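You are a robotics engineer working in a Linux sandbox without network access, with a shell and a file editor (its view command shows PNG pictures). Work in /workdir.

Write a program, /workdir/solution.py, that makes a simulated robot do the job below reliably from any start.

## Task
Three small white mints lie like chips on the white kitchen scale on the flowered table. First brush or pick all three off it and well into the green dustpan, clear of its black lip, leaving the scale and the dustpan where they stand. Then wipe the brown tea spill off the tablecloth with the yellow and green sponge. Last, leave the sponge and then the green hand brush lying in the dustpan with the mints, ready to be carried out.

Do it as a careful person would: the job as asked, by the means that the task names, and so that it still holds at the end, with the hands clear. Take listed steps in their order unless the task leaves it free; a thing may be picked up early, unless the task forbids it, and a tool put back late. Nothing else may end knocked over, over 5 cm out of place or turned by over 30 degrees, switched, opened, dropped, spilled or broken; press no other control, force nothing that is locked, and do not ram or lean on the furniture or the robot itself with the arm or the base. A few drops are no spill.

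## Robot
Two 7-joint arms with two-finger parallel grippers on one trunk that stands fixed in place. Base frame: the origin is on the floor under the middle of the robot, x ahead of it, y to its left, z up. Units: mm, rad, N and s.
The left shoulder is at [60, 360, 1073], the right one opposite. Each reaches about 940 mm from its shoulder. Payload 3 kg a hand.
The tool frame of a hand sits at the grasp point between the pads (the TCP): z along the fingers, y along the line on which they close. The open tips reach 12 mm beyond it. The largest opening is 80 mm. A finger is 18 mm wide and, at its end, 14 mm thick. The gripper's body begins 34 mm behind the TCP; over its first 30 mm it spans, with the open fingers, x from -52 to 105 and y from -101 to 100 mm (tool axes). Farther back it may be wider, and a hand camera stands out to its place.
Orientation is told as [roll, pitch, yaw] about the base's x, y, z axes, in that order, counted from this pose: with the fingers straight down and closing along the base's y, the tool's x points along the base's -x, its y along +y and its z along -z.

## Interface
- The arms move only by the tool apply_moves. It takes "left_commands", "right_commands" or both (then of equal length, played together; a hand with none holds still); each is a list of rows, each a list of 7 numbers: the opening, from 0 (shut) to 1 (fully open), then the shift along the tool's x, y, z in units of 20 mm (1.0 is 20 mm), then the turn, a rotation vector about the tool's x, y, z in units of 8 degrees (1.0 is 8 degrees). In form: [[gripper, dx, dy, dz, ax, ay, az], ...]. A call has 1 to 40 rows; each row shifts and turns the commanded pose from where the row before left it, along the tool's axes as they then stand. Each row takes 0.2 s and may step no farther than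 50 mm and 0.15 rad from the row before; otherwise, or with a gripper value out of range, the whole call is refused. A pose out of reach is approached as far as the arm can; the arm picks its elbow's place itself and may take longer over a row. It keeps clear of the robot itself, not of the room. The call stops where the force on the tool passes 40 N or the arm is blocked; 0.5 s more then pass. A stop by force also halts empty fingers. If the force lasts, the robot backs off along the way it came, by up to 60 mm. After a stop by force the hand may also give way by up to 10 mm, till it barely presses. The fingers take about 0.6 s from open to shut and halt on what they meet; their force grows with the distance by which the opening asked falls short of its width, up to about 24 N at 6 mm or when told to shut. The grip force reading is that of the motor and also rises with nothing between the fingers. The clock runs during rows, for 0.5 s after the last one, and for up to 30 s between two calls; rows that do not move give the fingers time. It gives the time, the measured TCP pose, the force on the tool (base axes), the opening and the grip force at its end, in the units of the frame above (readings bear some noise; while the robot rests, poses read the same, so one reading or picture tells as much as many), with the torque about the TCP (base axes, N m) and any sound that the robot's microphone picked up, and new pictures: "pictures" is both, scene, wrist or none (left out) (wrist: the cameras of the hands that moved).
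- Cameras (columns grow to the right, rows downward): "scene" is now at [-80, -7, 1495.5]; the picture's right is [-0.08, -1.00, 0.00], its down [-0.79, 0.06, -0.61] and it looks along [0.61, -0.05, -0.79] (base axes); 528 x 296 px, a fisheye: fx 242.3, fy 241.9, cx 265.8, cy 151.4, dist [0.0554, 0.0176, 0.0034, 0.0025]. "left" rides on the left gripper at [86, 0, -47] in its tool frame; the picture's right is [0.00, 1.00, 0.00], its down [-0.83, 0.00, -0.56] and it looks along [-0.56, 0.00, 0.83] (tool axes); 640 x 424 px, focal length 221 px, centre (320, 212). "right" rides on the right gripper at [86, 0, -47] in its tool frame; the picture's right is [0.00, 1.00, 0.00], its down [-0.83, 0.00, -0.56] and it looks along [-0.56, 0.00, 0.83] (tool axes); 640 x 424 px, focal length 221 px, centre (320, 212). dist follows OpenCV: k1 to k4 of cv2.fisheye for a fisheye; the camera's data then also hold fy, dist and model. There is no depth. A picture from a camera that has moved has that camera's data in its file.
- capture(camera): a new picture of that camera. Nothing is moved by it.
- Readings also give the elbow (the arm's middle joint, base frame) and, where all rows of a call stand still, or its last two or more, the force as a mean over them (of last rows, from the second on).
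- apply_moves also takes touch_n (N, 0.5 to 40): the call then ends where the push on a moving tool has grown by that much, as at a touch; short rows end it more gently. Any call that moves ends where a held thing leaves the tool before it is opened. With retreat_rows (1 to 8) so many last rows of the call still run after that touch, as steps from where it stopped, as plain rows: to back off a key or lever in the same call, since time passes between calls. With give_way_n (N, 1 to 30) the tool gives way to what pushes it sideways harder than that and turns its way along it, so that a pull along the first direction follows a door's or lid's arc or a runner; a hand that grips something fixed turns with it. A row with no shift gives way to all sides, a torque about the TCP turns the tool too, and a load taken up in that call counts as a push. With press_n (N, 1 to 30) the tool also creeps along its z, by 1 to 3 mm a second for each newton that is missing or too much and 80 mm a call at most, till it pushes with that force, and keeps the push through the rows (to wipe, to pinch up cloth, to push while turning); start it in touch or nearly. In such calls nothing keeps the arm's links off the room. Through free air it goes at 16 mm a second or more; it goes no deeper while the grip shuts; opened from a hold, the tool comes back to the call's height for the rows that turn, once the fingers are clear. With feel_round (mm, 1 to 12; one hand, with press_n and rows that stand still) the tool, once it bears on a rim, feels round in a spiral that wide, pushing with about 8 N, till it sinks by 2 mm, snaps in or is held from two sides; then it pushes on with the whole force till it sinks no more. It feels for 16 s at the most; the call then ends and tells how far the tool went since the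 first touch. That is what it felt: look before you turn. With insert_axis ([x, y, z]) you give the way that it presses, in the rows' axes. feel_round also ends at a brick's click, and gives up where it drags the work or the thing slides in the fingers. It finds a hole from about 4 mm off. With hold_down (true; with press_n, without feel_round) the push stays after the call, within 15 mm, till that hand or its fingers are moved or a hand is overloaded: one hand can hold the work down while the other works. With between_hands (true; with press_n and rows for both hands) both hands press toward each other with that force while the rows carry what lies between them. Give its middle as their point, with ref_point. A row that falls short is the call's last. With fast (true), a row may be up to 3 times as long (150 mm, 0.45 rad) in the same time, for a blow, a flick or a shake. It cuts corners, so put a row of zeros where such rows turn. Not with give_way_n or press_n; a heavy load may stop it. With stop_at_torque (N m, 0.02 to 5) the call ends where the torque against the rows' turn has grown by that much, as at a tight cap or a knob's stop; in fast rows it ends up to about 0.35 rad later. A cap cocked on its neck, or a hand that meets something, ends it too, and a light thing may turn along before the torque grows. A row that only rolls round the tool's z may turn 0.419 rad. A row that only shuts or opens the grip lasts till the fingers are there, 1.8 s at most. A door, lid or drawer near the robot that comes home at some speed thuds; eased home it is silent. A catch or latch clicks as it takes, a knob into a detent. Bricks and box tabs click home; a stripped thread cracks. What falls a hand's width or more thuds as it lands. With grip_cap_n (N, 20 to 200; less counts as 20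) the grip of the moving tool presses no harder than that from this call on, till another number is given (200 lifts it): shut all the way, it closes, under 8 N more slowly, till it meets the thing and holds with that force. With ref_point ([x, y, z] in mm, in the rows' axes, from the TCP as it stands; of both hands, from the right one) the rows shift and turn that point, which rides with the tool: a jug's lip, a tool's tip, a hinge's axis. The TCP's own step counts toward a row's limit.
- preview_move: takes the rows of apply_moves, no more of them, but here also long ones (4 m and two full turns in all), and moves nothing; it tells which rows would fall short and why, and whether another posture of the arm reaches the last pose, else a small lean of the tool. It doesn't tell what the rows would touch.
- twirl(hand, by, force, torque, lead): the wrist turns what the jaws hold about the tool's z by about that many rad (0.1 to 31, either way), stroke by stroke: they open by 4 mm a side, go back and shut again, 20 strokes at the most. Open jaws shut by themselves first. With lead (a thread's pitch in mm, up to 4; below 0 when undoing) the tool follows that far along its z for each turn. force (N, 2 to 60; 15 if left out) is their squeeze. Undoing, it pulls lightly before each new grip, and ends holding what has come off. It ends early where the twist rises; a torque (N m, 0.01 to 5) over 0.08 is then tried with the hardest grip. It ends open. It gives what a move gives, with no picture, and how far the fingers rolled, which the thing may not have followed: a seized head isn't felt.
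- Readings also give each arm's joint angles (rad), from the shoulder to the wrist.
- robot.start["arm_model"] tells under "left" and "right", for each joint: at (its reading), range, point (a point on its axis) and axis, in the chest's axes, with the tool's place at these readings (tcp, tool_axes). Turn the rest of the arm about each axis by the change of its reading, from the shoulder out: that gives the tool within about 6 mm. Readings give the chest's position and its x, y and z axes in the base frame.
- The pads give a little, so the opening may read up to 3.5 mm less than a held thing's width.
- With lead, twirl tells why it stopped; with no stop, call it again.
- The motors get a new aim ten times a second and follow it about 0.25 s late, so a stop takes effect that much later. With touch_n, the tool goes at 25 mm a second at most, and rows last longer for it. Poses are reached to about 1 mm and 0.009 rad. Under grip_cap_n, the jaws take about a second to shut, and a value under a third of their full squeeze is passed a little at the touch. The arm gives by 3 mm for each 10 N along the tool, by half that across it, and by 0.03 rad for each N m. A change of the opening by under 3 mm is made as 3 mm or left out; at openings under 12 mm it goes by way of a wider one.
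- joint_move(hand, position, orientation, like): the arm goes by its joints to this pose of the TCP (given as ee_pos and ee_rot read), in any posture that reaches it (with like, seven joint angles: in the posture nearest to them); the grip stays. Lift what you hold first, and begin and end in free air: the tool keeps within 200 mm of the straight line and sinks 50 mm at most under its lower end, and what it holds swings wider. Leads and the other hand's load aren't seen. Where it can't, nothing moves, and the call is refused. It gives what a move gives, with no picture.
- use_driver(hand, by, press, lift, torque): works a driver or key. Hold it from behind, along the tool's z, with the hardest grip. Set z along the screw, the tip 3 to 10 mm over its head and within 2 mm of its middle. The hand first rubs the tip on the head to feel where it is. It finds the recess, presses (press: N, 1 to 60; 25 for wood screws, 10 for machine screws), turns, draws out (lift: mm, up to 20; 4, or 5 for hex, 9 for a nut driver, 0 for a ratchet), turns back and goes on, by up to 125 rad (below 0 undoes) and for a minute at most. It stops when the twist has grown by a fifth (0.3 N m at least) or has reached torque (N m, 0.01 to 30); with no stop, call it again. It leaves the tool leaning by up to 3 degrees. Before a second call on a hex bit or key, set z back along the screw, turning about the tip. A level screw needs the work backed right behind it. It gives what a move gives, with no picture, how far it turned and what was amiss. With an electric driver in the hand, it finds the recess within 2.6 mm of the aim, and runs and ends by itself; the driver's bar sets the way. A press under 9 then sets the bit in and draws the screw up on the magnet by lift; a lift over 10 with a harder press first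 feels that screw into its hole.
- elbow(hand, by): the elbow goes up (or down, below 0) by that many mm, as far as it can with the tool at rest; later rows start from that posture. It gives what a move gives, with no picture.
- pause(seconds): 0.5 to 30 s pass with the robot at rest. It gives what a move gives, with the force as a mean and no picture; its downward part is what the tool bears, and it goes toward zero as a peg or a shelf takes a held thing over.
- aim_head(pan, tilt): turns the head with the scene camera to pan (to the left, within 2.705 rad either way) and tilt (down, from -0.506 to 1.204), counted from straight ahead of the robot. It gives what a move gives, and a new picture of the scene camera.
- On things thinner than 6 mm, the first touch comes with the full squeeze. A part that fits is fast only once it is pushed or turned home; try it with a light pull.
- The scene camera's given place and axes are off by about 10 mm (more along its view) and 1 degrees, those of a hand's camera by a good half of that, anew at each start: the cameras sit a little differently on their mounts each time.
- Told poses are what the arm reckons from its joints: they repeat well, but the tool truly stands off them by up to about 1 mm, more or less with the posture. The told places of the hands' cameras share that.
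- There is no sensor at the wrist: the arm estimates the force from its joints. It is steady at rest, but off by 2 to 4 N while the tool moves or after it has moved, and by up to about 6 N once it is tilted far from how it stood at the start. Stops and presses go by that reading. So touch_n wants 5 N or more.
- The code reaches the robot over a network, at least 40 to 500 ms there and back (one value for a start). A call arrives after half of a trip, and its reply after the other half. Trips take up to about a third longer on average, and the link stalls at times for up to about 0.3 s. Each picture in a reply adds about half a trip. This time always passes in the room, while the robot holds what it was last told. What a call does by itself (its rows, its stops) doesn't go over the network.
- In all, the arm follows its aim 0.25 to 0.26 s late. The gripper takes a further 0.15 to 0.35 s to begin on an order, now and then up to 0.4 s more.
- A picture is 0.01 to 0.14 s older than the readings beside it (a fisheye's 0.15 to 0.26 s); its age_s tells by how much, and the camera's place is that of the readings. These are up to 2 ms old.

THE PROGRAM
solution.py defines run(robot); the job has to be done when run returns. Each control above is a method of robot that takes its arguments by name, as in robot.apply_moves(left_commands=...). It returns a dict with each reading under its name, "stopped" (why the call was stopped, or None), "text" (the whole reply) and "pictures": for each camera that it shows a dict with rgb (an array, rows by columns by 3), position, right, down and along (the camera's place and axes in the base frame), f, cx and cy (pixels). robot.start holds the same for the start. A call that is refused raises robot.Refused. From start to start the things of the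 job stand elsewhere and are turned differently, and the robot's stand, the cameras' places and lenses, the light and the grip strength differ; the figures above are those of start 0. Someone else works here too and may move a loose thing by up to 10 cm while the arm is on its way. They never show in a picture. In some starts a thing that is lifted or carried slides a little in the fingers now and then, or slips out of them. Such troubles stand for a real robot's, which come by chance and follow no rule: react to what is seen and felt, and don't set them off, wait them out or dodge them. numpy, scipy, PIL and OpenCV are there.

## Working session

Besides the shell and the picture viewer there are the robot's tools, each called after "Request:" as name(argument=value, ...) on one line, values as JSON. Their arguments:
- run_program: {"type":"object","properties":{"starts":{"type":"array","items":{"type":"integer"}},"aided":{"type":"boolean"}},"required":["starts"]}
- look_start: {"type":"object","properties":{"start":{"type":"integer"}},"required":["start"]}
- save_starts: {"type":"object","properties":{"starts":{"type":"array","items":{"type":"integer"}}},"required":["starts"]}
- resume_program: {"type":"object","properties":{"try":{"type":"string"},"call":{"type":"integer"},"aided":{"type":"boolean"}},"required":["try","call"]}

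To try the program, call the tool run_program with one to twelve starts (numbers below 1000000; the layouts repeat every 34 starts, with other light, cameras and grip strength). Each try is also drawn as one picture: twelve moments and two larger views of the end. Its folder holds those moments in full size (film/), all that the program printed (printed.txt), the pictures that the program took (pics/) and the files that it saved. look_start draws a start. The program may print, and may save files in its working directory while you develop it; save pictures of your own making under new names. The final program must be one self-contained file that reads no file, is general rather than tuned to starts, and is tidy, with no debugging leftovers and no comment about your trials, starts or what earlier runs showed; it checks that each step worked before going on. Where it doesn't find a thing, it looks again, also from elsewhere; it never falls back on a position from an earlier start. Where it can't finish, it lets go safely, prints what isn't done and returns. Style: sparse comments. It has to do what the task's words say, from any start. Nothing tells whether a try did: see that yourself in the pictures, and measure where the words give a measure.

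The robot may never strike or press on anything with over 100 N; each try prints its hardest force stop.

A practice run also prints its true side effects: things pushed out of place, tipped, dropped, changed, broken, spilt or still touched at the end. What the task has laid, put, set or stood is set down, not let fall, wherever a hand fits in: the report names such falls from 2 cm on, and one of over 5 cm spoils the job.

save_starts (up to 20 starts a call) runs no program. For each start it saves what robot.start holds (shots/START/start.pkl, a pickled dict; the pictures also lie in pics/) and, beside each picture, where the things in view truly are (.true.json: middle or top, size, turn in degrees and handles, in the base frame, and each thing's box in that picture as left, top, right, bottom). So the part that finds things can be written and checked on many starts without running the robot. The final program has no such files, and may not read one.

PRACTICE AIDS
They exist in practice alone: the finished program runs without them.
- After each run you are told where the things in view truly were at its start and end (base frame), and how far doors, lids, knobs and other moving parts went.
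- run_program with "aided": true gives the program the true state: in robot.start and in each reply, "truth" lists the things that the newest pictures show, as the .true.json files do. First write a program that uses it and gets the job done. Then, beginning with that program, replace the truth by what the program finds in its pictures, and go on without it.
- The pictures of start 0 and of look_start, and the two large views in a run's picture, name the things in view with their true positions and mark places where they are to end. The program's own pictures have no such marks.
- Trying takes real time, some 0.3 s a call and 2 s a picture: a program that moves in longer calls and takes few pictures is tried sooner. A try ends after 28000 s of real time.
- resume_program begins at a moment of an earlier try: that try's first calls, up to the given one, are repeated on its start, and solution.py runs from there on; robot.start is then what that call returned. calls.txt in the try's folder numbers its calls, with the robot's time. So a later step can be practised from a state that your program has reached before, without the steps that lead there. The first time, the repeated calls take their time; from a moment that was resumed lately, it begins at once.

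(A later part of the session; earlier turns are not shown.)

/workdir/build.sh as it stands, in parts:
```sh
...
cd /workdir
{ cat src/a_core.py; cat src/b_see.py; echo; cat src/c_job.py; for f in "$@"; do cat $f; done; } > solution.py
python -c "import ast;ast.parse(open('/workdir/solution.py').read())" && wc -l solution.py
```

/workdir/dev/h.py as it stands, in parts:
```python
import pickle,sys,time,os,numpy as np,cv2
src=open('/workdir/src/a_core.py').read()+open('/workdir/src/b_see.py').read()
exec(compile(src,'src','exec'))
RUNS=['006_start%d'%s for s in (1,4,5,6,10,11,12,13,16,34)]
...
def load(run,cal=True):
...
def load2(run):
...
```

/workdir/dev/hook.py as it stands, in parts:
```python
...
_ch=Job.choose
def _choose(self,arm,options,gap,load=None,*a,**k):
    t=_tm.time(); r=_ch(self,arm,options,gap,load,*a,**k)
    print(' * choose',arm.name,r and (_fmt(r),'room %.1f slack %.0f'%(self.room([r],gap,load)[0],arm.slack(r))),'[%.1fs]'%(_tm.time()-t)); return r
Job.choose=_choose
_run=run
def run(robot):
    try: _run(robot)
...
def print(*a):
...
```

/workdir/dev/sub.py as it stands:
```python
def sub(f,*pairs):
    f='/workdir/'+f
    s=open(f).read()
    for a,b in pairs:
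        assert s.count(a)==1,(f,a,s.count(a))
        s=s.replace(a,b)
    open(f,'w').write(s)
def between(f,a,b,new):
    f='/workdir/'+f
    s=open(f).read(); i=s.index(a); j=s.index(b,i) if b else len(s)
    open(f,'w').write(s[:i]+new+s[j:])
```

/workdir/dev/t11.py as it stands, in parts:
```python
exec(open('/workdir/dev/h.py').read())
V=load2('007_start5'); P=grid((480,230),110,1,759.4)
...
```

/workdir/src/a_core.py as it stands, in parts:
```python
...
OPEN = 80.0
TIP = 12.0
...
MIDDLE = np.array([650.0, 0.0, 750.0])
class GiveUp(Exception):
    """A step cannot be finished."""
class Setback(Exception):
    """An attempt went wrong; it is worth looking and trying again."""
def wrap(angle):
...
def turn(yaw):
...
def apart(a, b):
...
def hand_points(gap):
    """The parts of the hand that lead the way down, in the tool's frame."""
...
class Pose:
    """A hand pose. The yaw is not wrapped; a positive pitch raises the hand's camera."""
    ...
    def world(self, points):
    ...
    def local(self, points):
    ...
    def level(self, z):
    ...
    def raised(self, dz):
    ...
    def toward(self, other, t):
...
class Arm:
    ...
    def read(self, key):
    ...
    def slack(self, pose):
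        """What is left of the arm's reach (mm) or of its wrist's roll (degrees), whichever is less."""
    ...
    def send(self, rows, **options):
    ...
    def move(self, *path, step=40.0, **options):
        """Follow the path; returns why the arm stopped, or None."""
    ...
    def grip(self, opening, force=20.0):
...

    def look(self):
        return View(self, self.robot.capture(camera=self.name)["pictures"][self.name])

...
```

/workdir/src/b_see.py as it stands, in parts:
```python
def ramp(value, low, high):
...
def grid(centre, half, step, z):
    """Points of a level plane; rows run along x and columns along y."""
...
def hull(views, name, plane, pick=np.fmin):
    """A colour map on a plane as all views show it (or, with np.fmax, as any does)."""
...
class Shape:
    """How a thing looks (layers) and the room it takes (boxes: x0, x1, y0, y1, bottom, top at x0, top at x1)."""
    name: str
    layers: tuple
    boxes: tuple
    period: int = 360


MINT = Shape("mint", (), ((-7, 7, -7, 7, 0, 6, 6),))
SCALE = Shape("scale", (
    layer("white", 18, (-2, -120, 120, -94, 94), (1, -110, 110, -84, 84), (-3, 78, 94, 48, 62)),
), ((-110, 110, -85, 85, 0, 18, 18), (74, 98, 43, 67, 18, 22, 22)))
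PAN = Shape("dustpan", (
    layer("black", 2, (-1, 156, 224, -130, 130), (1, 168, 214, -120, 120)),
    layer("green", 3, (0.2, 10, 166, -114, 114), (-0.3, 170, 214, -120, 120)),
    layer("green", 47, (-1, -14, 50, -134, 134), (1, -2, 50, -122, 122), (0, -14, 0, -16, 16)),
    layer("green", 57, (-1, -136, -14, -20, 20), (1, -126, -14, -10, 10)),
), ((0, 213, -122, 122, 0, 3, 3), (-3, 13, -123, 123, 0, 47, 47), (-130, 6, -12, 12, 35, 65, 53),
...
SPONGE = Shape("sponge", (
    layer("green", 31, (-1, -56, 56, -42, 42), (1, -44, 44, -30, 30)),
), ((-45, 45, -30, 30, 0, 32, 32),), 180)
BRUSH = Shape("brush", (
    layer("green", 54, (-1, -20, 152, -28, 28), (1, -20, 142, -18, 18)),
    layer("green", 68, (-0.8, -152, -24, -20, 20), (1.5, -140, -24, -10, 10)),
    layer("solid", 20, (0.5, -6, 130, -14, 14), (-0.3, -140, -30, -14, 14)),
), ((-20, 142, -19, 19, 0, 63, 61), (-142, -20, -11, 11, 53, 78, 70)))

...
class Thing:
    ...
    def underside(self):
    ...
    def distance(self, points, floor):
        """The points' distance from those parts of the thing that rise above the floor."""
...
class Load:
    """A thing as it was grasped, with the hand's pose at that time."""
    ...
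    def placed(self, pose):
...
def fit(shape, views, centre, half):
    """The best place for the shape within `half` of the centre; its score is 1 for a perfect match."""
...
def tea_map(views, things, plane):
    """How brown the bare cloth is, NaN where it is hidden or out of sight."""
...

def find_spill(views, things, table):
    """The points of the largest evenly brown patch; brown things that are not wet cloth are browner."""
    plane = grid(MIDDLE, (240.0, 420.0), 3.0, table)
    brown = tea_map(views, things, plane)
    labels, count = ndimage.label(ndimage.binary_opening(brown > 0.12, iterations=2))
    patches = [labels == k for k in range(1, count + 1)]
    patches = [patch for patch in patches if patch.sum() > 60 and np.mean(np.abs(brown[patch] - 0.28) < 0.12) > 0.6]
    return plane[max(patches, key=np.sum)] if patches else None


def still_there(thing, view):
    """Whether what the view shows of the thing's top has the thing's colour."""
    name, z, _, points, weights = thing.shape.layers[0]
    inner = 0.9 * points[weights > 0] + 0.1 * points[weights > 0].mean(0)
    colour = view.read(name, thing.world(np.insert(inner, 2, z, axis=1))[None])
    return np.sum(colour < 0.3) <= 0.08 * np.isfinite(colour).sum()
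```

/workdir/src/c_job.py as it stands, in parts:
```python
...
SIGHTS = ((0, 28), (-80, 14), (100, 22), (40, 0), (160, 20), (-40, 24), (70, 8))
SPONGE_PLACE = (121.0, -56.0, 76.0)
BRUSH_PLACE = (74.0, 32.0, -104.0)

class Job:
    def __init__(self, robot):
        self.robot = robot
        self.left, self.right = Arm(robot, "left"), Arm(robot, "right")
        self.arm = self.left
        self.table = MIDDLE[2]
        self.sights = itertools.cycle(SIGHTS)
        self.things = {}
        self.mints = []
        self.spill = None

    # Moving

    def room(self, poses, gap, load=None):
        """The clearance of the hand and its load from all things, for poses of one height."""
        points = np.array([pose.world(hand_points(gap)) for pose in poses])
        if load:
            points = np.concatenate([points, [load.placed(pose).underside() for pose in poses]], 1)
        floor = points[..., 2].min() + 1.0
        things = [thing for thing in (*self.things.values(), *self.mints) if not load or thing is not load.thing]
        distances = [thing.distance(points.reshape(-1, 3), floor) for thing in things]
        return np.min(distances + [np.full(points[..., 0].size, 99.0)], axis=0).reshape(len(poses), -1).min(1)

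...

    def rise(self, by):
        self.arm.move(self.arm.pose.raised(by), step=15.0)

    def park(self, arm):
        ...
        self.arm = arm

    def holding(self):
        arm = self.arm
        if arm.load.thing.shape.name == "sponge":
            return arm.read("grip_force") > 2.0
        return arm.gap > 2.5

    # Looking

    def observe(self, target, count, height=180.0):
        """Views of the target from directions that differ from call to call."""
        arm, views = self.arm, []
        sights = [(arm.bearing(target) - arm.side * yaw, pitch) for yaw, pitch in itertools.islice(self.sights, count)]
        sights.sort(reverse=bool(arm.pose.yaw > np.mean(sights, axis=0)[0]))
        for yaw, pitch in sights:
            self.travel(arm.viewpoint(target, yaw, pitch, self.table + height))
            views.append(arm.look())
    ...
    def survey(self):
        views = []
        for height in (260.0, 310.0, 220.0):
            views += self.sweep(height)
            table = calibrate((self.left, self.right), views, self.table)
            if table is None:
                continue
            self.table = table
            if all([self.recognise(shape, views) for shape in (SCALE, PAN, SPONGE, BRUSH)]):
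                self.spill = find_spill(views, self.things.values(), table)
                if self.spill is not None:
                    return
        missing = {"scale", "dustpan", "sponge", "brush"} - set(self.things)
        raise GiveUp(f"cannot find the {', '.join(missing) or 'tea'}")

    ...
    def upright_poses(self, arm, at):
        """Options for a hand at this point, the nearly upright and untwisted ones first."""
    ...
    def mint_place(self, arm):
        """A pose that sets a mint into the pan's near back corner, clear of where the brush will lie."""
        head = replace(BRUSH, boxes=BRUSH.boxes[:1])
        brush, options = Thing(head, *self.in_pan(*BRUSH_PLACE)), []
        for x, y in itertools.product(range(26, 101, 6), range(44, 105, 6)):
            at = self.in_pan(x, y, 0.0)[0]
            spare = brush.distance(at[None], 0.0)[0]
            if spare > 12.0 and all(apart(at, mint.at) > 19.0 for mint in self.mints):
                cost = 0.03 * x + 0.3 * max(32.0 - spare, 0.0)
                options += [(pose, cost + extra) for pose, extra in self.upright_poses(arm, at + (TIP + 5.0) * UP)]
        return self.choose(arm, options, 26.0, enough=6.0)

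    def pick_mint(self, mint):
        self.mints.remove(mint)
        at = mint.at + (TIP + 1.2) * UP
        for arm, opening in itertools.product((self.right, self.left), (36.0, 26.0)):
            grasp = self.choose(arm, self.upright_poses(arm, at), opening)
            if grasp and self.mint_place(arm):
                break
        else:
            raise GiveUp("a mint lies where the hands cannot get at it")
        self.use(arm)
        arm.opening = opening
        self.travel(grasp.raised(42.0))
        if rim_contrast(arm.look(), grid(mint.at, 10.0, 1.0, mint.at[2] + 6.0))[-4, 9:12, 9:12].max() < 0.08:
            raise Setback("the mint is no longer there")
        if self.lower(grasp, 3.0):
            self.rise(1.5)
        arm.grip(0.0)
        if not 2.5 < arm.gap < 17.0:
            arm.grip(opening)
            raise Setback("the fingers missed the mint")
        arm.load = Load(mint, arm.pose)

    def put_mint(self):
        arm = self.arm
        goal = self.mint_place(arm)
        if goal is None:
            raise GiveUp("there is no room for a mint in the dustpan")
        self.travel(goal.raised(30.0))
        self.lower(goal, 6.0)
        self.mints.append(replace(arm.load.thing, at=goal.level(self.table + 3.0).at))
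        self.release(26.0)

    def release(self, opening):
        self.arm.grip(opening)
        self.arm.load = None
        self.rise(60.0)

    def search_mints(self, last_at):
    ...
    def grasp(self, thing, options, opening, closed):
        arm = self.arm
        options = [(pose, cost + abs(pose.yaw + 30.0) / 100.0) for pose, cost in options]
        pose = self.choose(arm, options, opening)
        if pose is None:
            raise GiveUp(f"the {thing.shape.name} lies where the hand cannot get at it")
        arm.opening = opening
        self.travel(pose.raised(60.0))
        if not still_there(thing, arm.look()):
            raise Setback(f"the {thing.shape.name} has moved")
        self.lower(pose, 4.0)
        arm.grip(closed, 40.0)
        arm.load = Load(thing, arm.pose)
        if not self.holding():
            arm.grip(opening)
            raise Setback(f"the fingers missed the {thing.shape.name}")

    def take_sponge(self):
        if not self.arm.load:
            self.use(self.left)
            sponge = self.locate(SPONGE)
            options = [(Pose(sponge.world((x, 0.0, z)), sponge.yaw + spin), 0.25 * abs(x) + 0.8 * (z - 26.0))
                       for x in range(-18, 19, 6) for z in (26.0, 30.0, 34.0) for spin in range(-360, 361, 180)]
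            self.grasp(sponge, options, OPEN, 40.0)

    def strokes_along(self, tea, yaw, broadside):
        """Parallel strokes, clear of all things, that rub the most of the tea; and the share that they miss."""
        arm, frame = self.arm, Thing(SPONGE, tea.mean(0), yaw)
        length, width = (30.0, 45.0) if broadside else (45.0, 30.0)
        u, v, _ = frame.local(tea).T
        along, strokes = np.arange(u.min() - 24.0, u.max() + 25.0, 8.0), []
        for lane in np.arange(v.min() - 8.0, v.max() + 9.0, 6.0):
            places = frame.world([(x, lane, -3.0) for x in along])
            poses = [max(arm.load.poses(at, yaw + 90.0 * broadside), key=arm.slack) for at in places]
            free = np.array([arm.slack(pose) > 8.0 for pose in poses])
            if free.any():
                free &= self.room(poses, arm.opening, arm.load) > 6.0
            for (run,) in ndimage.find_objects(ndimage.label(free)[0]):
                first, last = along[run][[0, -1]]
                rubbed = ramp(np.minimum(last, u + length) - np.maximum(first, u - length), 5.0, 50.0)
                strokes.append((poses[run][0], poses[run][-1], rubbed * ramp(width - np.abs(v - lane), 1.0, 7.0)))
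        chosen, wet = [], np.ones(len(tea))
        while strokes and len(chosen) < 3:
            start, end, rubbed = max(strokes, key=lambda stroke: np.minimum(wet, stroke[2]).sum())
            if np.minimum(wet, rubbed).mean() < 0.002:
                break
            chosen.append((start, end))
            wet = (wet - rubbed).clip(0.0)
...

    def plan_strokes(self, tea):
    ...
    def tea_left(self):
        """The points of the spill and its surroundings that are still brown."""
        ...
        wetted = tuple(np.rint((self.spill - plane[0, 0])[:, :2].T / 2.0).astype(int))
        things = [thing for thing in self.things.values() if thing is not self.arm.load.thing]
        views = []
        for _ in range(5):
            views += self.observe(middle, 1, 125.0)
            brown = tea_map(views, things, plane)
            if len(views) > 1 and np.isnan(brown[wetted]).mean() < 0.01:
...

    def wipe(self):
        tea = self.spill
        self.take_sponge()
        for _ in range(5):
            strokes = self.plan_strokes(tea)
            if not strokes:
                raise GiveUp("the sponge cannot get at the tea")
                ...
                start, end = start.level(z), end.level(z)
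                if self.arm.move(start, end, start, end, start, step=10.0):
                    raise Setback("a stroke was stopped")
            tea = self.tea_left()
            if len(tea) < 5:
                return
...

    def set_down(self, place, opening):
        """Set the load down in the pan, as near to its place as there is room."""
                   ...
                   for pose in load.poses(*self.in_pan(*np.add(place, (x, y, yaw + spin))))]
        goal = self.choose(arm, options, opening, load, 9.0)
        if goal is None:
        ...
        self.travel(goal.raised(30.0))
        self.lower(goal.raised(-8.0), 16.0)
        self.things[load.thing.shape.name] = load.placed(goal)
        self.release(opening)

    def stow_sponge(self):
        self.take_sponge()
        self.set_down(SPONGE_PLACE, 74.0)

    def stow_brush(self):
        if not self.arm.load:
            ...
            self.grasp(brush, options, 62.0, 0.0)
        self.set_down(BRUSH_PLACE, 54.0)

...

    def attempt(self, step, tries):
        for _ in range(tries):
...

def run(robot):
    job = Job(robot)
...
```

```bash
cd /workdir; for s in 2 8; do sed -n '/Done: putting/,$p' runs/008_start$s/log.txt | grep -v '^  look' | cut -c1-190; grep find_spill runs/008_start$s/log.txt; done; echo; grep -n -B6 -A22 Setback runs/008_start1/log.txt | cut -c1-260
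```

```text
Done: putting the mints in the dustpan
   163.7 l 10 rows  -> (461 -27 969.8) yaw -138 pitch 22 gap 79.9 gf 0.1 F [-2.3, -0.2, -0.2] elb 1364 [3s]
   168.4 l 17 rows  -> (574 -38 970.5) yaw -37 pitch 28 gap 79.9 gf 0.1 F [-1.0, 0.8, 1.4] elb 1232 [3s]
   172.6 l 14 rows  -> (530 36 970.3) yaw 42 pitch 14 gap 79.9 gf 0.1 F [-1.5, -1.4, 0.6] elb 1362 [3s]
 * fit ('sponge', [506.3, 13.0, 750.3], np.float64(174.6), np.float64(0.89)) [0.1s]
 * choose left ('(494 14 776.3) yaw -5 pitch 0', 'room 9.3 slack 86') [0.0s]
   176.3 l 12 rows  -> (494 14 836.0) yaw -6 pitch -0 gap 79.9 gf 0.1 F [-0.9, -0.4, 0.4] elb 1325 [3s]
 * still_there True [0.0s]
   180.4 l 14 rows {'touch_n': 8.0} -> (494 14 790.4) yaw -6 pitch 0 gap 79.9 gf 0.2 F [-1.1, -1.5, -1.5] elb 1301 [5s]
   183.7 l 12 rows {'touch_n': 6.0} -> (495 15 775.9) yaw -5 pitch 0 gap 79.9 gf 0.2 F [-1.3, -0.2, 0.4] elb 1292 [8s]
   185.6 l 1 rows {'grip_cap_n': 40.0} -> (495 15 776.6) yaw -5 pitch 0 gap 41.6 gf 6.7 F [-1.4, 0.6, 2.4] elb 1293 [6s]
 * plan_strokes [] [1.1s]
Stopped, as the sponge cannot get at the tea. Not done: wiping up the tea; leaving the sponge in the dustpan; leaving the brush in the dustpan.
   188.4 l 11 rows {'touch_n': 6.0} -> (495 14 773.4) yaw -5 pitch -0 gap 41.9 gf 7.2 F [-1.1, 0.2, 5.7] STOP stopped in row 4 (left hand): the force on the tool changed by as much as was as
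   190.5 l 1 rows {'grip_cap_n': 20.0} -> (495 14 773.5) yaw -5 pitch 0 gap 77.8 gf 0.0 F [-0.7, 0.2, 1.1] elb 1291 [11s]
   192.7 l 7 rows  -> (494 15 832.3) yaw -5 pitch -0 gap 77.8 gf 0.1 F [-2.6, -1.1, 0.2] elb 1324 [5s]
   197.5 l 20 rows  -> (352 501 1078.3) yaw -0 pitch -0 gap 77.8 gf 0.1 F [-1.1, -1.3, 0.3] elb 1362 [4s]
 * find_spill (508, [830.0, -204.0, 750.0], [890.0, -99.0, 750.0]) [0.2s]
Done: putting the mints in the dustpan
   151.3 l 10 rows  -> (461 -82 971.3) yaw -142 pitch 22 gap 80.0 gf 0.1 F [-1.2, -0.4, 1.8] elb 1345 [2s]
   155.4 l 17 rows  -> (562 -90 969.9) yaw -42 pitch 24 gap 80.0 gf 0.0 F [0.3, -1.8, 0.5] elb 1224 [3s]
   158.9 l 14 rows  -> (535 -25 971.3) yaw 38 pitch 14 gap 80.0 gf 0.0 F [0.1, 0.5, -0.1] elb 1343 [3s]
 * fit ('sponge', [510.3, -43.8, 750.6], np.float64(24.1), np.float64(0.88)) [0.0s]
 * choose left ('(510 -44 776.6) yaw 24 pitch 0', 'room 10.0 slack 53') [0.0s]
   161.1 l 7 rows  -> (510 -43 836.3) yaw 24 pitch -0 gap 80.0 gf 0.1 F [0.2, 1.3, 1.2] elb 1305 [2s]
 * still_there True [0.0s]
   164.7 l 14 rows {'touch_n': 8.0} -> (510 -44 791.0) yaw 24 pitch -0 gap 80.0 gf 0.0 F [1.2, 0.3, -0.4] elb 1281 [5s]
   167.7 l 12 rows {'touch_n': 6.0} -> (510 -44 776.3) yaw 24 pitch 0 gap 80.0 gf 0.1 F [-2.5, -2.4, 1.2] elb 1272 [6s]
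   169.1 l 1 rows {'grip_cap_n': 40.0} -> (510 -44 777.5) yaw 24 pitch 0 gap 40.1 gf 6.5 F [-1.0, -1.7, 3.5] elb 1272 [4s]
 * plan_strokes [] [1.5s]
Stopped, as the sponge cannot get at the tea. Not done: wiping up the tea; leaving the sponge in the dustpan; leaving the brush in the dustpan.
   172.0 l 11 rows {'touch_n': 6.0} -> (511 -45 774.0) yaw 24 pitch 0 gap 40.3 gf 7.4 F [-1.5, -0.4, 3.8] STOP stopped in row 5 (left hand): the force on the tool changed by as much as was a
   173.9 l 1 rows {'grip_cap_n': 20.0} -> (512 -45 774.1) yaw 24 pitch 0 gap 76.2 gf 0.0 F [0.2, -2.0, -1.1] elb 1270 [7s]
   175.9 l 7 rows  -> (510 -45 832.2) yaw 24 pitch 0 gap 76.2 gf 0.0 F [-1.8, -0.4, -0.3] elb 1301 [5s]
   180.7 l 21 rows  -> (350 499 1082.5) yaw 0 pitch 0 gap 76.2 gf 0.2 F [-0.7, 1.4, -0.5] elb 1354 [5s]
 * find_spill (554, [830.0, -261.0, 751.0], [890.0, -156.0, 751.0]) [0.2s]

91- * still_there True [0.0s]
92-   160.6 l 14 rows {'touch_n': 8.0} -> (491 -46 798.8) yaw -25 pitch 0 gap 80.1 gf 0.1 F [-0.2, 0.4, -0.5] elb 1286 [4s]
93-   163.6 l 12 rows {'touch_n': 6.0} -> (491 -46 785.0) yaw -25 pitch -0 gap 80.1 gf 0.1 F [-0.6, -1.9, -1.0] elb 1278 [6s]
94-   165.7 l 1 rows {'grip_cap_n': 40.0} -> (491 -46 787.2) yaw -25 pitch -0 gap 42.0 gf 4.6 F [-0.7, 0.4, -0.1] STOP stopped in row 1 (left hand): the held thing left the tool; the commanded pose is now the  [6s]
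95- * plan_strokes [('(654 -74 784.2) yaw 15 pitch -0', '(632 11 784.2) yaw 15 pitch -0'), ('(654 -74 784.2) yaw 15 pitch -0', '(632 11 784.2) yaw 15 pitch -0'), ('(654 -74 784.2) yaw 15 pitch -0', '(632 11 784.2) yaw 15 pitch -0')] [2.6s]
96-   169.0 l 11 rows  -> (490 -46 800.6) yaw -25 pitch -1 gap 41.2 gf 4.6 F [-0.6, 1.2, -2.1] STOP stopped in row 2 (left hand): the held thing left the tool; the commanded pose is now the  [16s]
97:Setback: the left hand was stopped on its way: stopped in row 2 (left hand): the held thing left the tool; the commanded pose is now the measured one
98-   170.6 l 5 rows  -> (490 -46 839.9) yaw -25 pitch -1 gap 41.2 gf 4.1 F [-1.7, 1.1, -0.8] elb 1309 [7s]
99- * plan_strokes [('(654 -74 784.2) yaw 15 pitch -0', '(632 11 784.2) yaw 15 pitch -0'), ('(654 -74 784.2) yaw 15 pitch -0', '(632 11 784.2) yaw 15 pitch -0'), ('(654 -74 784.2) yaw 15 pitch -0', '(632 11 784.2) yaw 15 pitch -0')] [2.5s]
100-   175.7 l 10 rows  -> (654 -74 808.5) yaw 15 pitch -0 gap 41.2 gf 3.7 F [-1.0, 1.6, -1.1] elb 1196 [20s]
101-   177.1 l 4 rows {'touch_n': 8.0} -> (654 -74 803.1) yaw 15 pitch -1 gap 41.2 gf 4.5 F [-1.2, 0.5, -1.9] elb 1194 [4s]
102-   181.0 l 18 rows {'touch_n': 6.0} -> (655 -75 785.2) yaw 15 pitch -1 gap 41.4 gf 5.2 F [0.2, 1.9, 1.7] STOP stopped in row 16 (left hand): the force on the tool changed by as much as was asked; the  [16s]
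103-   190.8 l 43 rows  -> (654 -72 782.1) yaw 15 pitch -0 gap 41.7 gf 6.0 F [-1.4, 3.6, 4.2] elb 1182 [35s]
104-   192.2 l 4 rows  -> (654 -75 807.1) yaw 15 pitch -0 gap 41.2 gf 4.1 F [-1.0, 0.9, -1.5] elb 1195 [6s]
105-   193.6 l 4 rows {'touch_n': 8.0} -> (655 -74 802.9) yaw 15 pitch -1 gap 41.2 gf 4.4 F [-0.2, 0.4, -1.5] elb 1194 [6s]
106-   197.2 l 18 rows {'touch_n': 6.0} -> (654 -74 785.2) yaw 15 pitch -1 gap 41.4 gf 4.8 F [-1.6, -1.2, 2.5] STOP stopped in row 16 (left hand): the force on the tool changed by as much as was asked; the  [12s]
107-   207.0 l 43 rows  -> (654 -73 782.7) yaw 15 pitch -0 gap 41.7 gf 5.4 F [-1.5, 4.1, 3.4] elb 1184 [42s]
108-   208.4 l 4 rows  -> (654 -75 806.4) yaw 14 pitch -0 gap 41.2 gf 4.4 F [-1.5, -0.1, -1.2] elb 1195 [6s]
109-   209.6 l 3 rows {'touch_n': 8.0} -> (654 -73 803.5) yaw 15 pitch -1 gap 41.2 gf 3.9 F [-1.8, 0.8, -0.3] elb 1194 [4s]
110-   213.8 l 19 rows {'touch_n': 6.0} -> (654 -74 783.6) yaw 15 pitch -1 gap 40.9 gf 5.4 F [-0.8, 0.0, 4.7] STOP stopped in row 18 (left hand): the force on the tool changed by as much as was asked; the  [17s]
111-   223.6 l 43 rows  -> (654 -72 781.5) yaw 15 pitch -0 gap 40.9 gf 5.7 F [-0.5, 3.8, 3.1] elb 1183 [39s]
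112-   225.2 l 18 rows  -> (654 -74 818.9) yaw 8 pitch -0 gap 41.4 gf 3.7 F [-0.7, 1.7, -1.6] STOP stopped in row 5 (left hand): the held thing left the tool; the commanded pose is now the  [6s]
113:Setback: the left hand was stopped on its way: stopped in row 5 (left hand): the held thing left the tool; the commanded pose is now the measured one
114-   226.1 l 5 rows  -> (654 -74 842.6) yaw 8 pitch -0 gap 40.0 gf 4.4 F [-0.9, 1.0, -2.9] STOP stopped in row 2 (left hand): the held thing left the tool; the commanded pose is now the  [4s]
115- * plan_strokes [('(654 -74 784.2) yaw 15 pitch -0', '(632 11 784.2) yaw 15 pitch -0'), ('(654 -74 784.2) yaw 15 pitch -0', '(632 11 784.2) yaw 15 pitch -0'), ('(654 -74 784.2) yaw 15 pitch -0', '(632 11 784.2) yaw 15 pitch -0')] [2.6s]
116-   230.1 l 4 rows  -> (654 -74 808.2) yaw 15 pitch -0 gap 40.0 gf 4.2 F [-0.4, -1.4, -0.4] elb 1197 [13s]
117-   231.5 l 4 rows {'touch_n': 8.0} -> (654 -74 803.3) yaw 15 pitch -0 gap 40.0 gf 4.1 F [-1.0, -0.9, -1.3] elb 1194 [6s]
118-   235.9 l 19 rows {'touch_n': 6.0} -> (655 -74 781.9) yaw 15 pitch -1 gap 41.2 gf 6.4 F [-0.6, 0.6, 3.5] elb 1181 [16s]
119-   245.8 l 43 rows  -> (654 -72 779.3) yaw 15 pitch -1 gap 41.2 gf 5.9 F [-2.4, 4.5, 6.3] elb 1181 [41s]
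120-   247.2 l 4 rows  -> (654 -75 805.5) yaw 14 pitch -0 gap 40.6 gf 4.2 F [0.3, 0.5, 0.1] elb 1195 [6s]
121-   248.4 l 3 rows {'touch_n': 8.0} -> (654 -74 802.8) yaw 14 pitch -0 gap 40.6 gf 4.5 F [-0.2, 0.4, 0.1] elb 1195 [4s]
122-   252.6 l 18 rows {'touch_n': 6.0} -> (655 -74 781.8) yaw 14 pitch -0 gap 41.2 gf 5.9 F [-0.9, 1.6, 5.2] elb 1181 [14s]
123-   262.3 l 43 rows  -> (654 -72 779.3) yaw 15 pitch -1 gap 41.2 gf 6.0 F [-1.9, 4.4, 4.8] elb 1181 [29s]
124-   263.7 l 4 rows  -> (654 -75 805.0) yaw 15 pitch -0 gap 40.6 gf 4.7 F [-2.2, -0.3, -0.9] elb 1195 [5s]
125-   264.9 l 3 rows {'touch_n': 8.0} -> (654 -73 803.3) yaw 14 pitch -0 gap 40.6 gf 4.8 F [-1.8, -1.6, -1.0] elb 1194 [3s]
126-   269.1 l 19 rows {'touch_n': 6.0} -> (656 -74 784.3) yaw 14 pitch -0 gap 40.9 gf 5.8 F [-0.1, -0.6, 2.4] STOP stopped in row 18 (left hand): the force on the tool changed by as much as was asked; the  [11s]
127-   278.8 l 43 rows  -> (654 -72 781.7) yaw 14 pitch -0 gap 40.9 gf 5.8 F [-1.0, 2.9, 2.8] elb 1183 [33s]
128-   286.9 l 37 rows  -> (528 4 873.2) yaw -193 pitch 20 gap 40.6 gf 4.3 F [-2.8, 1.4, -2.3] elb 1327 [28s]
129-  look 21 [('mint', [463.0, 236.0, 757.0], 57.0, 0), ('dustpa', [550.0, 192.0, 782.0], 90.0, 0), ('mint', [455.0, 207.0, 757.0], -32.0, 0), ('sponge', [535.0, 2.0, 851.0], None, None), ('hand b', [750.0, 59.0, 789.0], 90.0, 0)]
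130-   294.2 l 33 rows  -> (711 -33 875.2) yaw -10 pitch 8 gap 40.6 gf 4.2 F [-1.1, 0.0, -0.3] elb 1156 [25s]
131-  look 22 [('mint', [463.0, 236.0, 757.0], 57.0, 0), ('dustpa', [550.0, 192.0, 782.0], 90.0, 0), ('sponge', [708.0, -33.0, 853.0], None, None), ('hand b', [750.0, 59.0, 789.0], 90.0, 0)]
132- * tea_left 0 [55.2s]
133-Done: wiping up the tea
134- * choose left ('(606 272 790.2) yaw -14 pitch -0', 'room 12.1 slack 124') [0.0s]
135-   299.4 l 22 rows  -> (604 271 819.5) yaw -14 pitch -0 gap 40.6 gf 4.5 F [-1.0, 1.6, 0.2] elb 1323 [17s]
```

```bash
cd /workdir; cat > dev/moves.py <<'E'
import pickle,sys,glob,numpy as np
for run in sys.argv[1:]:
    S=pickle.load(open(run+'/views.pkl','rb')); last={}; out=[]
    for i,d in enumerate(S):
        T=d['truth'] or []
        cur={}
        for t in T:
            if t['name'] in('mint','sponge','hand brush','dustpan','kitchen scale'): cur.setdefault(t['name'],[]).append(t['centre'])
        for k,v in cur.items():
            new=[c for c in v if all(np.linalg.norm(np.array(c)-o)>3 for o in last.get(k,[]))]
            if new and len(last.get(k,[]))>=(3 if k=='mint' else 1): out.append((i,k[:6],[[int(x) for x in c] for c in new],'hand',d['at'].round().astype(int).tolist()))
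            last.setdefault(k,[]).extend(new)
    print(run.split('/')[-1]); [print('   ',o) for o in out]
E
python dev/moves.py runs/007_start5 runs/008_start5 runs/008_start12; grep -c . runs/008_start5/log.txt; sed -n '/Done: finding/,/Done: putting/p' runs/008_start5/log.txt | grep -v '^  look' | cut -c1-150 | head -30
```

```text
007_start5
    (12, 'mint', [[440, 229, 757]], 'hand', [521, -247, 823])
    (13, 'mint', [[445, 226, 757], [430, 250, 757]], 'hand', [570, -243, 822])
    (14, 'mint', [[429, 190, 756]], 'hand', [563, 257, 920])
    (27, 'sponge', [[510, -89, 862]], 'hand', [502, -97, 873])
    (28, 'sponge', [[594, -74, 861]], 'hand', [596, -80, 876])
    (29, 'sponge', [[554, 265, 770]], 'hand', [742, 154, 931])
008_start5
    (12, 'mint', [[408, 209, 757]], 'hand', [522, -246, 824])
    (13, 'mint', [[427, 186, 756]], 'hand', [568, -243, 823])
    (14, 'mint', [[404, 202, 756], [414, 236, 757]], 'hand', [562, 257, 920])
    (21, 'sponge', [[597, -85, 860]], 'hand', [595, -80, 873])
    (22, 'sponge', [[477, 11, 861]], 'hand', [478, 10, 875])
    (23, 'sponge', [[557, 271, 770]], 'hand', [730, 146, 971])
008_start12
    (12, 'mint', [[475, 183, 756]], 'hand', [609, -212, 823])
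    (13, 'mint', [[514, -248, 771]], 'hand', [472, -285, 823])
    (18, 'mint', [[463, 235, 757], [451, 199, 756]], 'hand', [565, 266, 919])
    (25, 'sponge', [[612, -93, 851]], 'hand', [611, -96, 872])
    (26, 'sponge', [[693, -60, 854]], 'hand', [694, -61, 875])
    (27, 'sponge', [[607, 272, 770]], 'hand', [742, 223, 970])
142
Done: finding the things
    46.0 r 11 rows  -> (491 -154 920.6) yaw 118 pitch 22 gap 80.0 gf 0.0 F [1.3, -1.9, -2.4] elb 1383 [4s]
    50.0 r 12 rows  -> (519 -213 919.7) yaw 58 pitch -0 gap 80.0 gf 0.0 F [1.5, 1.1, -1.7] elb 1384 [4s]
    55.5 r 20 rows  -> (539 -244 920.3) yaw -62 pitch 14 gap 80.0 gf 0.1 F [0.0, 0.2, -0.4] elb 1378 [5s]
 * find_mints [([569.5, -243.0, 768.3], 0.185), ([523.1, -246.3, 768.3], 0.175), ([439.2, -146.7, 768.3], 0.144)] [0.2s]
 * choose right ('(439 -147 781.5) yaw 74 pitch 0', 'room 34.4 slack 164') [0.0s]
 * choose right ('(408 211 770.3) yaw 168 pitch 0', 'room 7.0 slack 100') [0.4s]
    62.5 r 24 rows  -> (438 -147 822.6) yaw 75 pitch 0 gap 36.0 gf 0.1 F [1.0, 1.2, -1.9] elb 1364 [5s]
    66.0 r 10 rows {'touch_n': 8.0} -> (439 -147 795.3) yaw 75 pitch 0 gap 36.0 gf 0.0 F [0.5, 0.1, -0.4] elb 1349 [2s]
    69.4 r 12 rows {'touch_n': 6.0} -> (439 -147 780.6) yaw 74 pitch 0 gap 36.0 gf 0.0 F [1.8, -1.2, -1.5] elb 1340 [3s]
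    71.7 r 1 rows {'grip_cap_n': 20.0} -> (439 -147 780.7) yaw 74 pitch 0 gap 10.8 gf 18.7 F [2.1, -1.5, -1.1] elb 1340 [3s]
 * choose right ('(408 211 770.3) yaw 168 pitch 0', 'room 7.0 slack 100') [0.4s]
    77.5 r 22 rows  -> (409 211 800.6) yaw 168 pitch -0 gap 10.8 gf 18.6 F [-0.1, 0.2, 0.0] elb 1222 [8s]
    79.6 r 6 rows {'touch_n': 8.0} -> (408 211 786.2) yaw 168 pitch 0 gap 10.8 gf 18.2 F [-0.3, 0.1, -1.0] elb 1215 [4s]
    83.1 r 13 rows {'touch_n': 6.0} -> (409 211 770.9) yaw 168 pitch 0 gap 10.8 gf 18.0 F [1.8, 0.2, 0.1] elb 1206 [4s]
    84.7 r 1 rows {'grip_cap_n': 20.0} -> (408 211 771.0) yaw 168 pitch -0 gap 25.7 gf 0.0 F [1.7, 1.3, -1.1] elb 1205 [2s]
    87.0 r 7 rows  -> (408 211 831.2) yaw 168 pitch 0 gap 25.7 gf 0.1 F [3.9, 0.3, -3.0] elb 1240 [2s]
 * choose right ('(523 -246 781.5) yaw 51 pitch 0', 'room 13.0 slack 156') [0.0s]
 * choose right ('(426 187 770.3) yaw 93 pitch 0', 'room 5.6 slack 141') [0.3s]
    92.8 r 23 rows  -> (522 -246 824.1) yaw 51 pitch 0 gap 35.8 gf 0.0 F [1.7, 1.1, -0.6] elb 1353 [6s]
    96.4 r 10 rows {'touch_n': 8.0} -> (523 -246 795.2) yaw 51 pitch 0 gap 35.8 gf 0.0 F [-1.8, -0.9, 0.8] elb 1337 [3s]
    99.8 r 12 rows {'touch_n': 6.0} -> (523 -247 781.2) yaw 51 pitch 0 gap 35.8 gf 0.1 F [0.8, -0.1, 0.3] elb 1329 [4s]
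   102.1 r 1 rows {'grip_cap_n': 20.0} -> (523 -247 781.2) yaw 51 pitch 0 gap 10.8 gf 18.3 F [1.1, -0.8, -1.8] elb 1329 [3s]
 * choose right ('(426 187 770.3) yaw 93 pitch 0', 'room 5.6 slack 141') [0.3s]
   109.0 r 28 rows  -> (428 187 801.1) yaw 93 pitch -0 gap 10.7 gf 18.2 F [1.6, 0.1, -0.7] elb 1244 [8s]
   111.2 r 6 rows {'touch_n': 8.0} -> (427 187 786.6) yaw 93 pitch -0 gap 10.7 gf 18.4 F [1.7, 1.3, 1.9] elb 1237 [3s]
   114.7 r 13 rows {'touch_n': 6.0} -> (426 187 769.9) yaw 94 pitch 0 gap 10.7 gf 18.3 F [1.1, 1.2, 2.8] elb 1226 [4s]
   116.0 r 1 rows {'grip_cap_n': 20.0} -> (426 187 769.9) yaw 94 pitch 0 gap 25.6 gf 0.1 F [1.2, 1.3, 2.8] elb 1226 [2s]
   118.3 r 7 rows  -> (426 187 830.1) yaw 94 pitch 0 gap 25.6 gf 0.0 F [0.5, -1.3, -0.9] elb 1260 [3s]
 * choose right ('(569 -243 781.5) yaw 58 pitch 0', 'room 50.3 slack 164') [0.0s]
```

```bash
cd /workdir; python - <<'E'
exec(open('dev/sub.py').read())
between('src/c_job.py','    def room(self','    def rise(self','''    def room(self, poses, gap, floor, load=None):
        """For each pose, the clearance of the hand and its load from all that rises above the floor."""
        points = np.array([pose.world(hand_points(gap)) for pose in poses])
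        if load:
            points = np.concatenate([points, [load.placed(pose).underside() for pose in poses]], 1)
        distances = [thing.distance(points.reshape(-1, 3), floor + 1.0) for thing in (*self.things.values(), *self.mints)]
        return np.min(distances + [np.full(points[..., 0].size, 99.0)], axis=0).reshape(len(poses), -1).min(1)

    def choose(self, arm, options, gap, floor, load=None, enough=12.0):
        """Of (pose, cost) options, the reachable pose with the most clearance for its cost."""
        best, merit = None, -np.inf
        for pose, cost in sorted(options, key=lambda option: option[1]):
            if enough - cost <= merit:
                break
            if arm.slack(pose) > 6.0 and arm.slack(pose.raised(70.0)) > 6.0:
                room = min(self.room([pose], gap, floor, load)[0], enough)
                if room > 2.0 and room - cost > merit:
                    best, merit = pose, room - cost
        return best

    def go(self, goal, **options):
        """Move straight to the goal, minding the load; returns why the hand stopped short, or None."""
        arm = self.arm
        for _ in range(8):
            stopped = arm.move(goal, **options)
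            shifted = "left the tool" in (stopped or "")
            if shifted:
                arm.send([arm.still] * 5)
            if arm.load and not arm.holding():
                raise Setback(f"the {arm.load.thing.shape.name} slipped out")
            if not shifted:
                break
        return stopped

    def travel(self, goal):
        """Take the hand to the goal over whatever stands between, a load as low as that allows."""
        arm, start = self.arm, self.arm.pose
        count = int(apart(start.at, goal.at) / 10.0 + abs(goal.yaw - start.yaw) / 5.0) + 2
        way = [start.toward(goal, t) for t in np.linspace(0.0, 1.0, count)]
        z = min(start.at[2], goal.at[2])
        if count > 3:
            z = max(z, arm.load.grasp.at[2] + 20.0 if arm.load else self.table + 110.0)
        while self.room([pose.level(z) for pose in way], arm.opening, self.table, arm.load).min() < 14.0:
            z += 4.0
        for pose in [pose.level(z) for pose in (start, goal) if pose.at[2] < z - 1.0] + [goal]:
            if self.go(pose, step=24.0 if arm.load else 40.0):
                raise Setback(f"the {arm.name} hand met something on its way")

    def lower(self, goal, early, force=6.0):
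        """Go straight down to the goal or to a touch, which must not come more than `early` above it."""
        arm = self.arm
        touched = self.go(goal.raised(early + 8.0), step=4.0, touch_n=force + 2.0) or self.go(goal, step=1.5, touch_n=force)
        if arm.pose.at[2] > goal.at[2] + early or apart(arm.pose.at, goal.at) > 5.0:
            raise Setback(f"the {arm.name} hand did not get down")
        return touched

''')
between('src/c_job.py','    def holding(self','    # Looking','')
sub('src/a_core.py',('''    def look(self):''','''    def holding(self):
        soft = self.load.thing.shape.name == "sponge"
        return self.read("grip_force") > 2.0 if soft else self.gap > 2.5

    def look(self):'''))
sub('src/c_job.py',
('''self.choose(arm, options, 26.0, enough=6.0)''','''self.choose(arm, options, 26.0, self.table + 3.0, enough=6.0)'''),
('''self.choose(arm, self.upright_poses(arm, at), opening)''','''self.choose(arm, self.upright_poses(arm, at), opening, mint.at[2])'''),
('''self.choose(arm, options, opening)''','''self.choose(arm, options, opening, thing.at[2])'''),
('''self.choose(arm, options, opening, load, 9.0)''','''self.choose(arm, options, opening, self.table + 3.0, load, 9.0)'''),
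('''self.room(poses, arm.opening, arm.load) > 6.0''','''self.room(poses, arm.opening, self.table, arm.load) > 6.0'''),
('''        self.mints.append(replace(arm.load.thing, at=goal.level(self.table + 3.0).at))
        self.release(26.0)

    def release(self, opening):
        self.arm.grip(opening)
        self.arm.load = None
        self.rise(60.0)
''','''        self.release(self.table + 3.0)
'''),
('''    # Looking
''','''    def forget_load(self, z):
        """Count the load among the things again, below the hand at this height."""
        thing = self.arm.load.placed(self.arm.pose)
        thing, self.arm.load = replace(thing, at=np.array([*thing.at[:2], z])), None
        if thing.shape is MINT:
            self.mints.append(thing)
        else:
            self.things[thing.shape.name] = thing

    def release(self, z):
        self.arm.grip(self.arm.load.thing.shape.loose)
        self.forget_load(z)
        self.rise(60.0)

    def put_back(self):
        load = self.arm.load
        self.travel(load.grasp.raised(40.0))
        self.go(load.grasp.raised(-3.0), step=2.0, touch_n=8.0)
        self.release(load.thing.at[2])

    # Looking
'''),
('''        arm.load = Load(thing, arm.pose)
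        if not self.holding():
            arm.grip(opening)
''','''        # The pads draw the thing into line with the hand.
        pose = arm.pose
        yaw = thing.yaw + wrap(2.0 * (pose.yaw - thing.yaw)) / 2.0
        at = pose.level(thing.at[2]).at - turn(yaw) @ (thing.local(pose.at)[0], 0.0, 0.0)
        arm.load = Load(replace(self.things.pop(thing.shape.name), at=at, yaw=yaw), pose)
        if not arm.holding():
'''),
('''            options = [(Pose(sponge.world((x, 0.0, z)), sponge.yaw + spin), 0.25 * abs(x) + 0.8 * (z - 26.0))
                       for x in range(-18, 19, 6) for z in (26.0, 30.0, 34.0) for spin in range(-360, 361, 180)]''',
'''            options = [(Pose(sponge.world((x, 0.0, z)), sponge.yaw + spin + twist), 0.2 * (abs(x) + abs(twist)) + 1.5 * (z - 26))
                       for x in range(-18, 19, 6) for z in (26, 30, 34)
                       for spin in range(-360, 361, 180) for twist in range(-15, 16, 5)]'''),
('''ramp(np.minimum(last, u + length) - np.maximum(first, u - length), 5.0, 50.0)''','''ramp(np.minimum(last, u + length) - np.maximum(first, u - length), 2.0, 25.0)'''),
('''            start, end, rubbed = max(strokes, key=lambda stroke: np.minimum(wet, stroke[2]).sum())
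''','''            start, end, rubbed = strokes.pop(np.argmax([np.minimum(wet, stroke[2]).sum() for stroke in strokes]))
'''),
('''        things = [thing for thing in self.things.values() if thing is not self.arm.load.thing]
''',''),
('''tea_map(views, things, plane)''','''tea_map(views, self.things.values(), plane)'''),
('''                if self.arm.move(start, end, start, end, start, step=10.0):
                    raise Setback("a stroke was stopped")
            tea = self.tea_left()
            if len(tea) < 5:''','''                if any(self.go(pose, step=10.0) for pose in (start, end, start, end, start)):
                    raise Setback("a stroke was stopped")
            self.tea = self.tea_left()
            if len(self.tea) < 5:'''),
('''        tea = self.spill
        self.take_sponge()''','''        self.take_sponge()'''),
('''self.plan_strokes(tea)
''','''self.plan_strokes(self.tea)
'''),
('''        self.spill = None
''','''        self.spill = self.tea = None
'''),
('''self.spill = find_spill(''','''self.spill = self.tea = find_spill('''),
('''    def set_down(self, place, opening):''','''    def set_down(self, place):'''),
('''self.choose(arm, options, opening, self.table + 3.0, load, 9.0)''','''self.choose(arm, options, load.thing.shape.loose, self.table + 3.0, load, 9.0)'''),
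('''        self.lower(goal.raised(-8.0), 16.0)
        self.things[load.thing.shape.name] = load.placed(goal)
        self.release(opening)''','''        self.lower(goal.raised(-8.0), 20.0, 8.0)
        self.release(self.table + 3.0)'''),
('SPONGE_PLACE, 74.0','SPONGE_PLACE'),('BRUSH_PLACE, 54.0','BRUSH_PLACE'),
)
between('src/c_job.py','    def attempt(self','def run(','''    def recover(self):
        """Get the hand empty and clear, ready to look again."""
        arm = self.arm
        if arm.load and arm.holding():
            try:
                return self.put_back()
            except Setback:
                if arm.holding():
                    self.arm.move(arm.pose.level(self.table + TIP), step=2.0, touch_n=6.0)
        if arm.load:
            self.release(self.table)
        else:
            self.rise(40.0)

    def attempt(self, step, tries):
        for _ in range(tries):
            try:
                return step()
            except Setback as setback:
                print(f"Setback: {setback}")
                self.recover()
        raise GiveUp("there were too many setbacks")

    def withdraw(self):
        if self.arm.load:
            self.recover()
        self.park(self.left)
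        self.park(self.right)


''')
sub('src/c_job.py',('''        if thing.shape is MINT:
            self.mints.append(thing)
        else:
            self.things[thing.shape.name] = thing

    def release(self, z):
        self.arm.grip(self.arm.load.thing.shape.loose)
        self.forget_load(z)
''','''        if thing.shape is not MINT:
            self.things[thing.shape.name] = thing
        elif held:
            self.mints.append(thing)
'''),
('''    def forget_load(self, z):
        """Count the load among the things again, below the hand at this height."""
        thing = self.arm.load.placed(self.arm.pose)
        thing, self.arm.load = replace(thing, at=np.array([*thing.at[:2], z])), None
''','''    def release(self, z):
        """Open the hand, and take its load to be below it, at this height."""
        arm = self.arm
        thing, held = arm.load.placed(arm.pose), arm.holding()
        thing, arm.load = replace(thing, at=np.array([*thing.at[:2], z])), None
        arm.grip(thing.shape.loose)
'''))
sub('src/b_see.py',
('''    period: int = 360
''','''    period: int = 360
    loose: float = OPEN
'''),
('''((-7, 7, -7, 7, 0, 6, 6),))''','''((-7, 7, -7, 7, 0, 6, 6),), loose=26.0)'''),
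('''((-45, 45, -30, 30, 0, 32, 32),), 180)''','''((-45, 45, -30, 30, 0, 32, 32),), period=180, loose=74.0)'''),
('''(-142, -20, -11, 11, 53, 78, 70)))''','''(-142, -20, -11, 11, 53, 78, 70)), loose=54.0)'''),
)
between('src/b_see.py','def find_spill','def still_there','''def find_spill(views, things, table):
    """The points of the largest patch of browned cloth that has clean cloth round it."""
    plane = grid(MIDDLE, (240.0, 420.0), 3.0, table)
    brown = tea_map(views, things, plane)
    pink = np.nan_to_num(hull(views, "pink", plane, np.fmax))
    red = np.nan_to_num(hull(views, "red", plane, np.fmax))
    labels, count = ndimage.label(ndimage.binary_opening(brown > 0.12, iterations=2))
    best, spill = 40.0, None
    for patch in (labels == k for k in range(1, count + 1)):
        rim = ndimage.binary_dilation(patch, iterations=5) & ~ndimage.binary_dilation(patch, iterations=2)
        clean = np.mean(np.abs(brown[rim]) < 0.08) * ramp(pink[rim].mean(), 0.1, 0.4)
        weight = clean ** 2 * np.sum((np.abs(brown[patch] - 0.28) < 0.12) & (np.abs(red[patch] - 0.7) < 0.25))
        if weight > best:
            best, spill = weight, plane[patch]
    return spill


''')
sub('dev/hook.py',('''def _choose(self,arm,options,gap,load=None,*a,**k):
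    t=_tm.time(); r=_ch(self,arm,options,gap,load,*a,**k)''','''def _choose(self,arm,options,gap,floor,load=None,*a,**k):
    t=_tm.time(); r=_ch(self,arm,options,gap,floor,load,*a,**k)'''),
("self.room([r],gap,load)","self.room([r],gap,floor,load)"),
('''_run=run
''','''_sb=Job.stow_brush
def _stow(self):
    _sb(self); self.observe(self.things['dustpan'].world((80,0,0)),4,220.)
Job.stow_brush=_stow
_run=run
'''))
E
./build.sh dev/hook.py
cat > dev/t13.py <<'E'
exec(open('/workdir/dev/h.py').read().replace("exec(compile(src","src=src.replace('        if weight > best:','        W_.append((round(weight),plane[patch].mean(0)[:2].round().tolist()))\\n        if weight > best:');W_=[];exec(compile(src"))
import glob
for run in sorted(glob.glob('/workdir/runs/00[78]*')):
    run=run.split('/')[-1]; V=load2(run); W=V[:8]; z=750.2
    T=[fit(s,W,np.array([650,0,z]),(280,460)) for s in (SCALE,PAN,SPONGE,BRUSH)]
    W_.clear(); sp=find_spill(W,T,z); print(run,(sp.mean(0)-T[0].at).round()[:2],sorted(W_)[::-1][:3],[round(t.score,2) for t in T])
E
python dev/t13.py
```

```text
1017 solution.py
007_start0 [ 62. 190.] [(293, [683.0, -69.0]), (36, [829.0, 394.0]), (1, [863.0, -45.0])] [np.float64(0.93), np.float64(0.88), np.float64(0.93), np.float64(0.85)]
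007_start13 [ 62. 190.] [(259, [632.0, -19.0]), (8, [866.0, -208.0]), (5, [772.0, 412.0])] [np.float64(0.93), np.float64(0.89), np.float64(0.88), np.float64(0.89)]
007_start5 [ 60. 190.] [(277, [581.0, -20.0]), (67, [821.0, -198.0]), (0, [798.0, -113.0])] [np.float64(0.94), np.float64(0.87), np.float64(0.9), np.float64(0.9)]
008_start1 [ 61. 191.] [(285, [632.0, -19.0]), (0, [884.0, -243.0]), (0, [865.0, -187.0])] [np.float64(0.94), np.float64(0.85), np.float64(0.93), np.float64(0.89)]
008_start12 [ 61. 191.] [(270, [631.0, -19.0]), (6, [866.0, -205.0]), (4, [768.0, 413.0])] [np.float64(0.93), np.float64(0.87), np.float64(0.91), np.float64(0.9)]
008_start13 [ 62. 190.] [(258, [632.0, -19.0]), (9, [866.0, -208.0]), (4, [773.0, 412.0])] [np.float64(0.94), np.float64(0.89), np.float64(0.88), np.float64(0.89)]
008_start2 [ 62. 189.] [(270, [632.0, 31.0]), (5, [868.0, -148.0])] [np.float64(0.94), np.float64(0.88), np.float64(0.93), np.float64(0.84)]
008_start3 [ 62. 192.] [(267, [634.0, -17.0]), (0, [877.0, -239.0]), (0, [866.0, -183.0])] [np.float64(0.93), np.float64(0.88), np.float64(0.92), np.float64(0.91)]
008_start4 [ 62. 191.] [(285, [682.0, -70.0]), (33, [827.0, 393.0]), (0, [883.0, -227.0])] [np.float64(0.93), np.float64(0.87), np.float64(0.9), np.float64(0.87)]
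008_start5 [ 61. 190.] [(277, [581.0, -20.0]), (62, [825.0, -199.0]), (0, [802.0, -112.0])] [np.float64(0.94), np.float64(0.88), np.float64(0.9), np.float64(0.9)]
008_start6 [ 61. 190.] [(283, [631.0, -70.0]), (75, [788.0, 394.0]), (0, [875.0, -227.0])] [np.float64(0.93), np.float64(0.87), np.float64(0.88), np.float64(0.9)]
008_start8 [ 62. 190.] [(303, [632.0, -20.0]), (7, [867.0, -207.0]), (1, [770.0, 413.0])] [np.float64(0.9), np.float64(0.89), np.float64(0.91), np.float64(0.91)]
008_start9 [ 61. 189.] [(289, [682.0, -70.0]), (16, [827.0, 394.0]), (0, [884.0, -228.0])] [np.float64(0.91), np.float64(0.88), np.float64(0.92), np.float64(0.81)]
```

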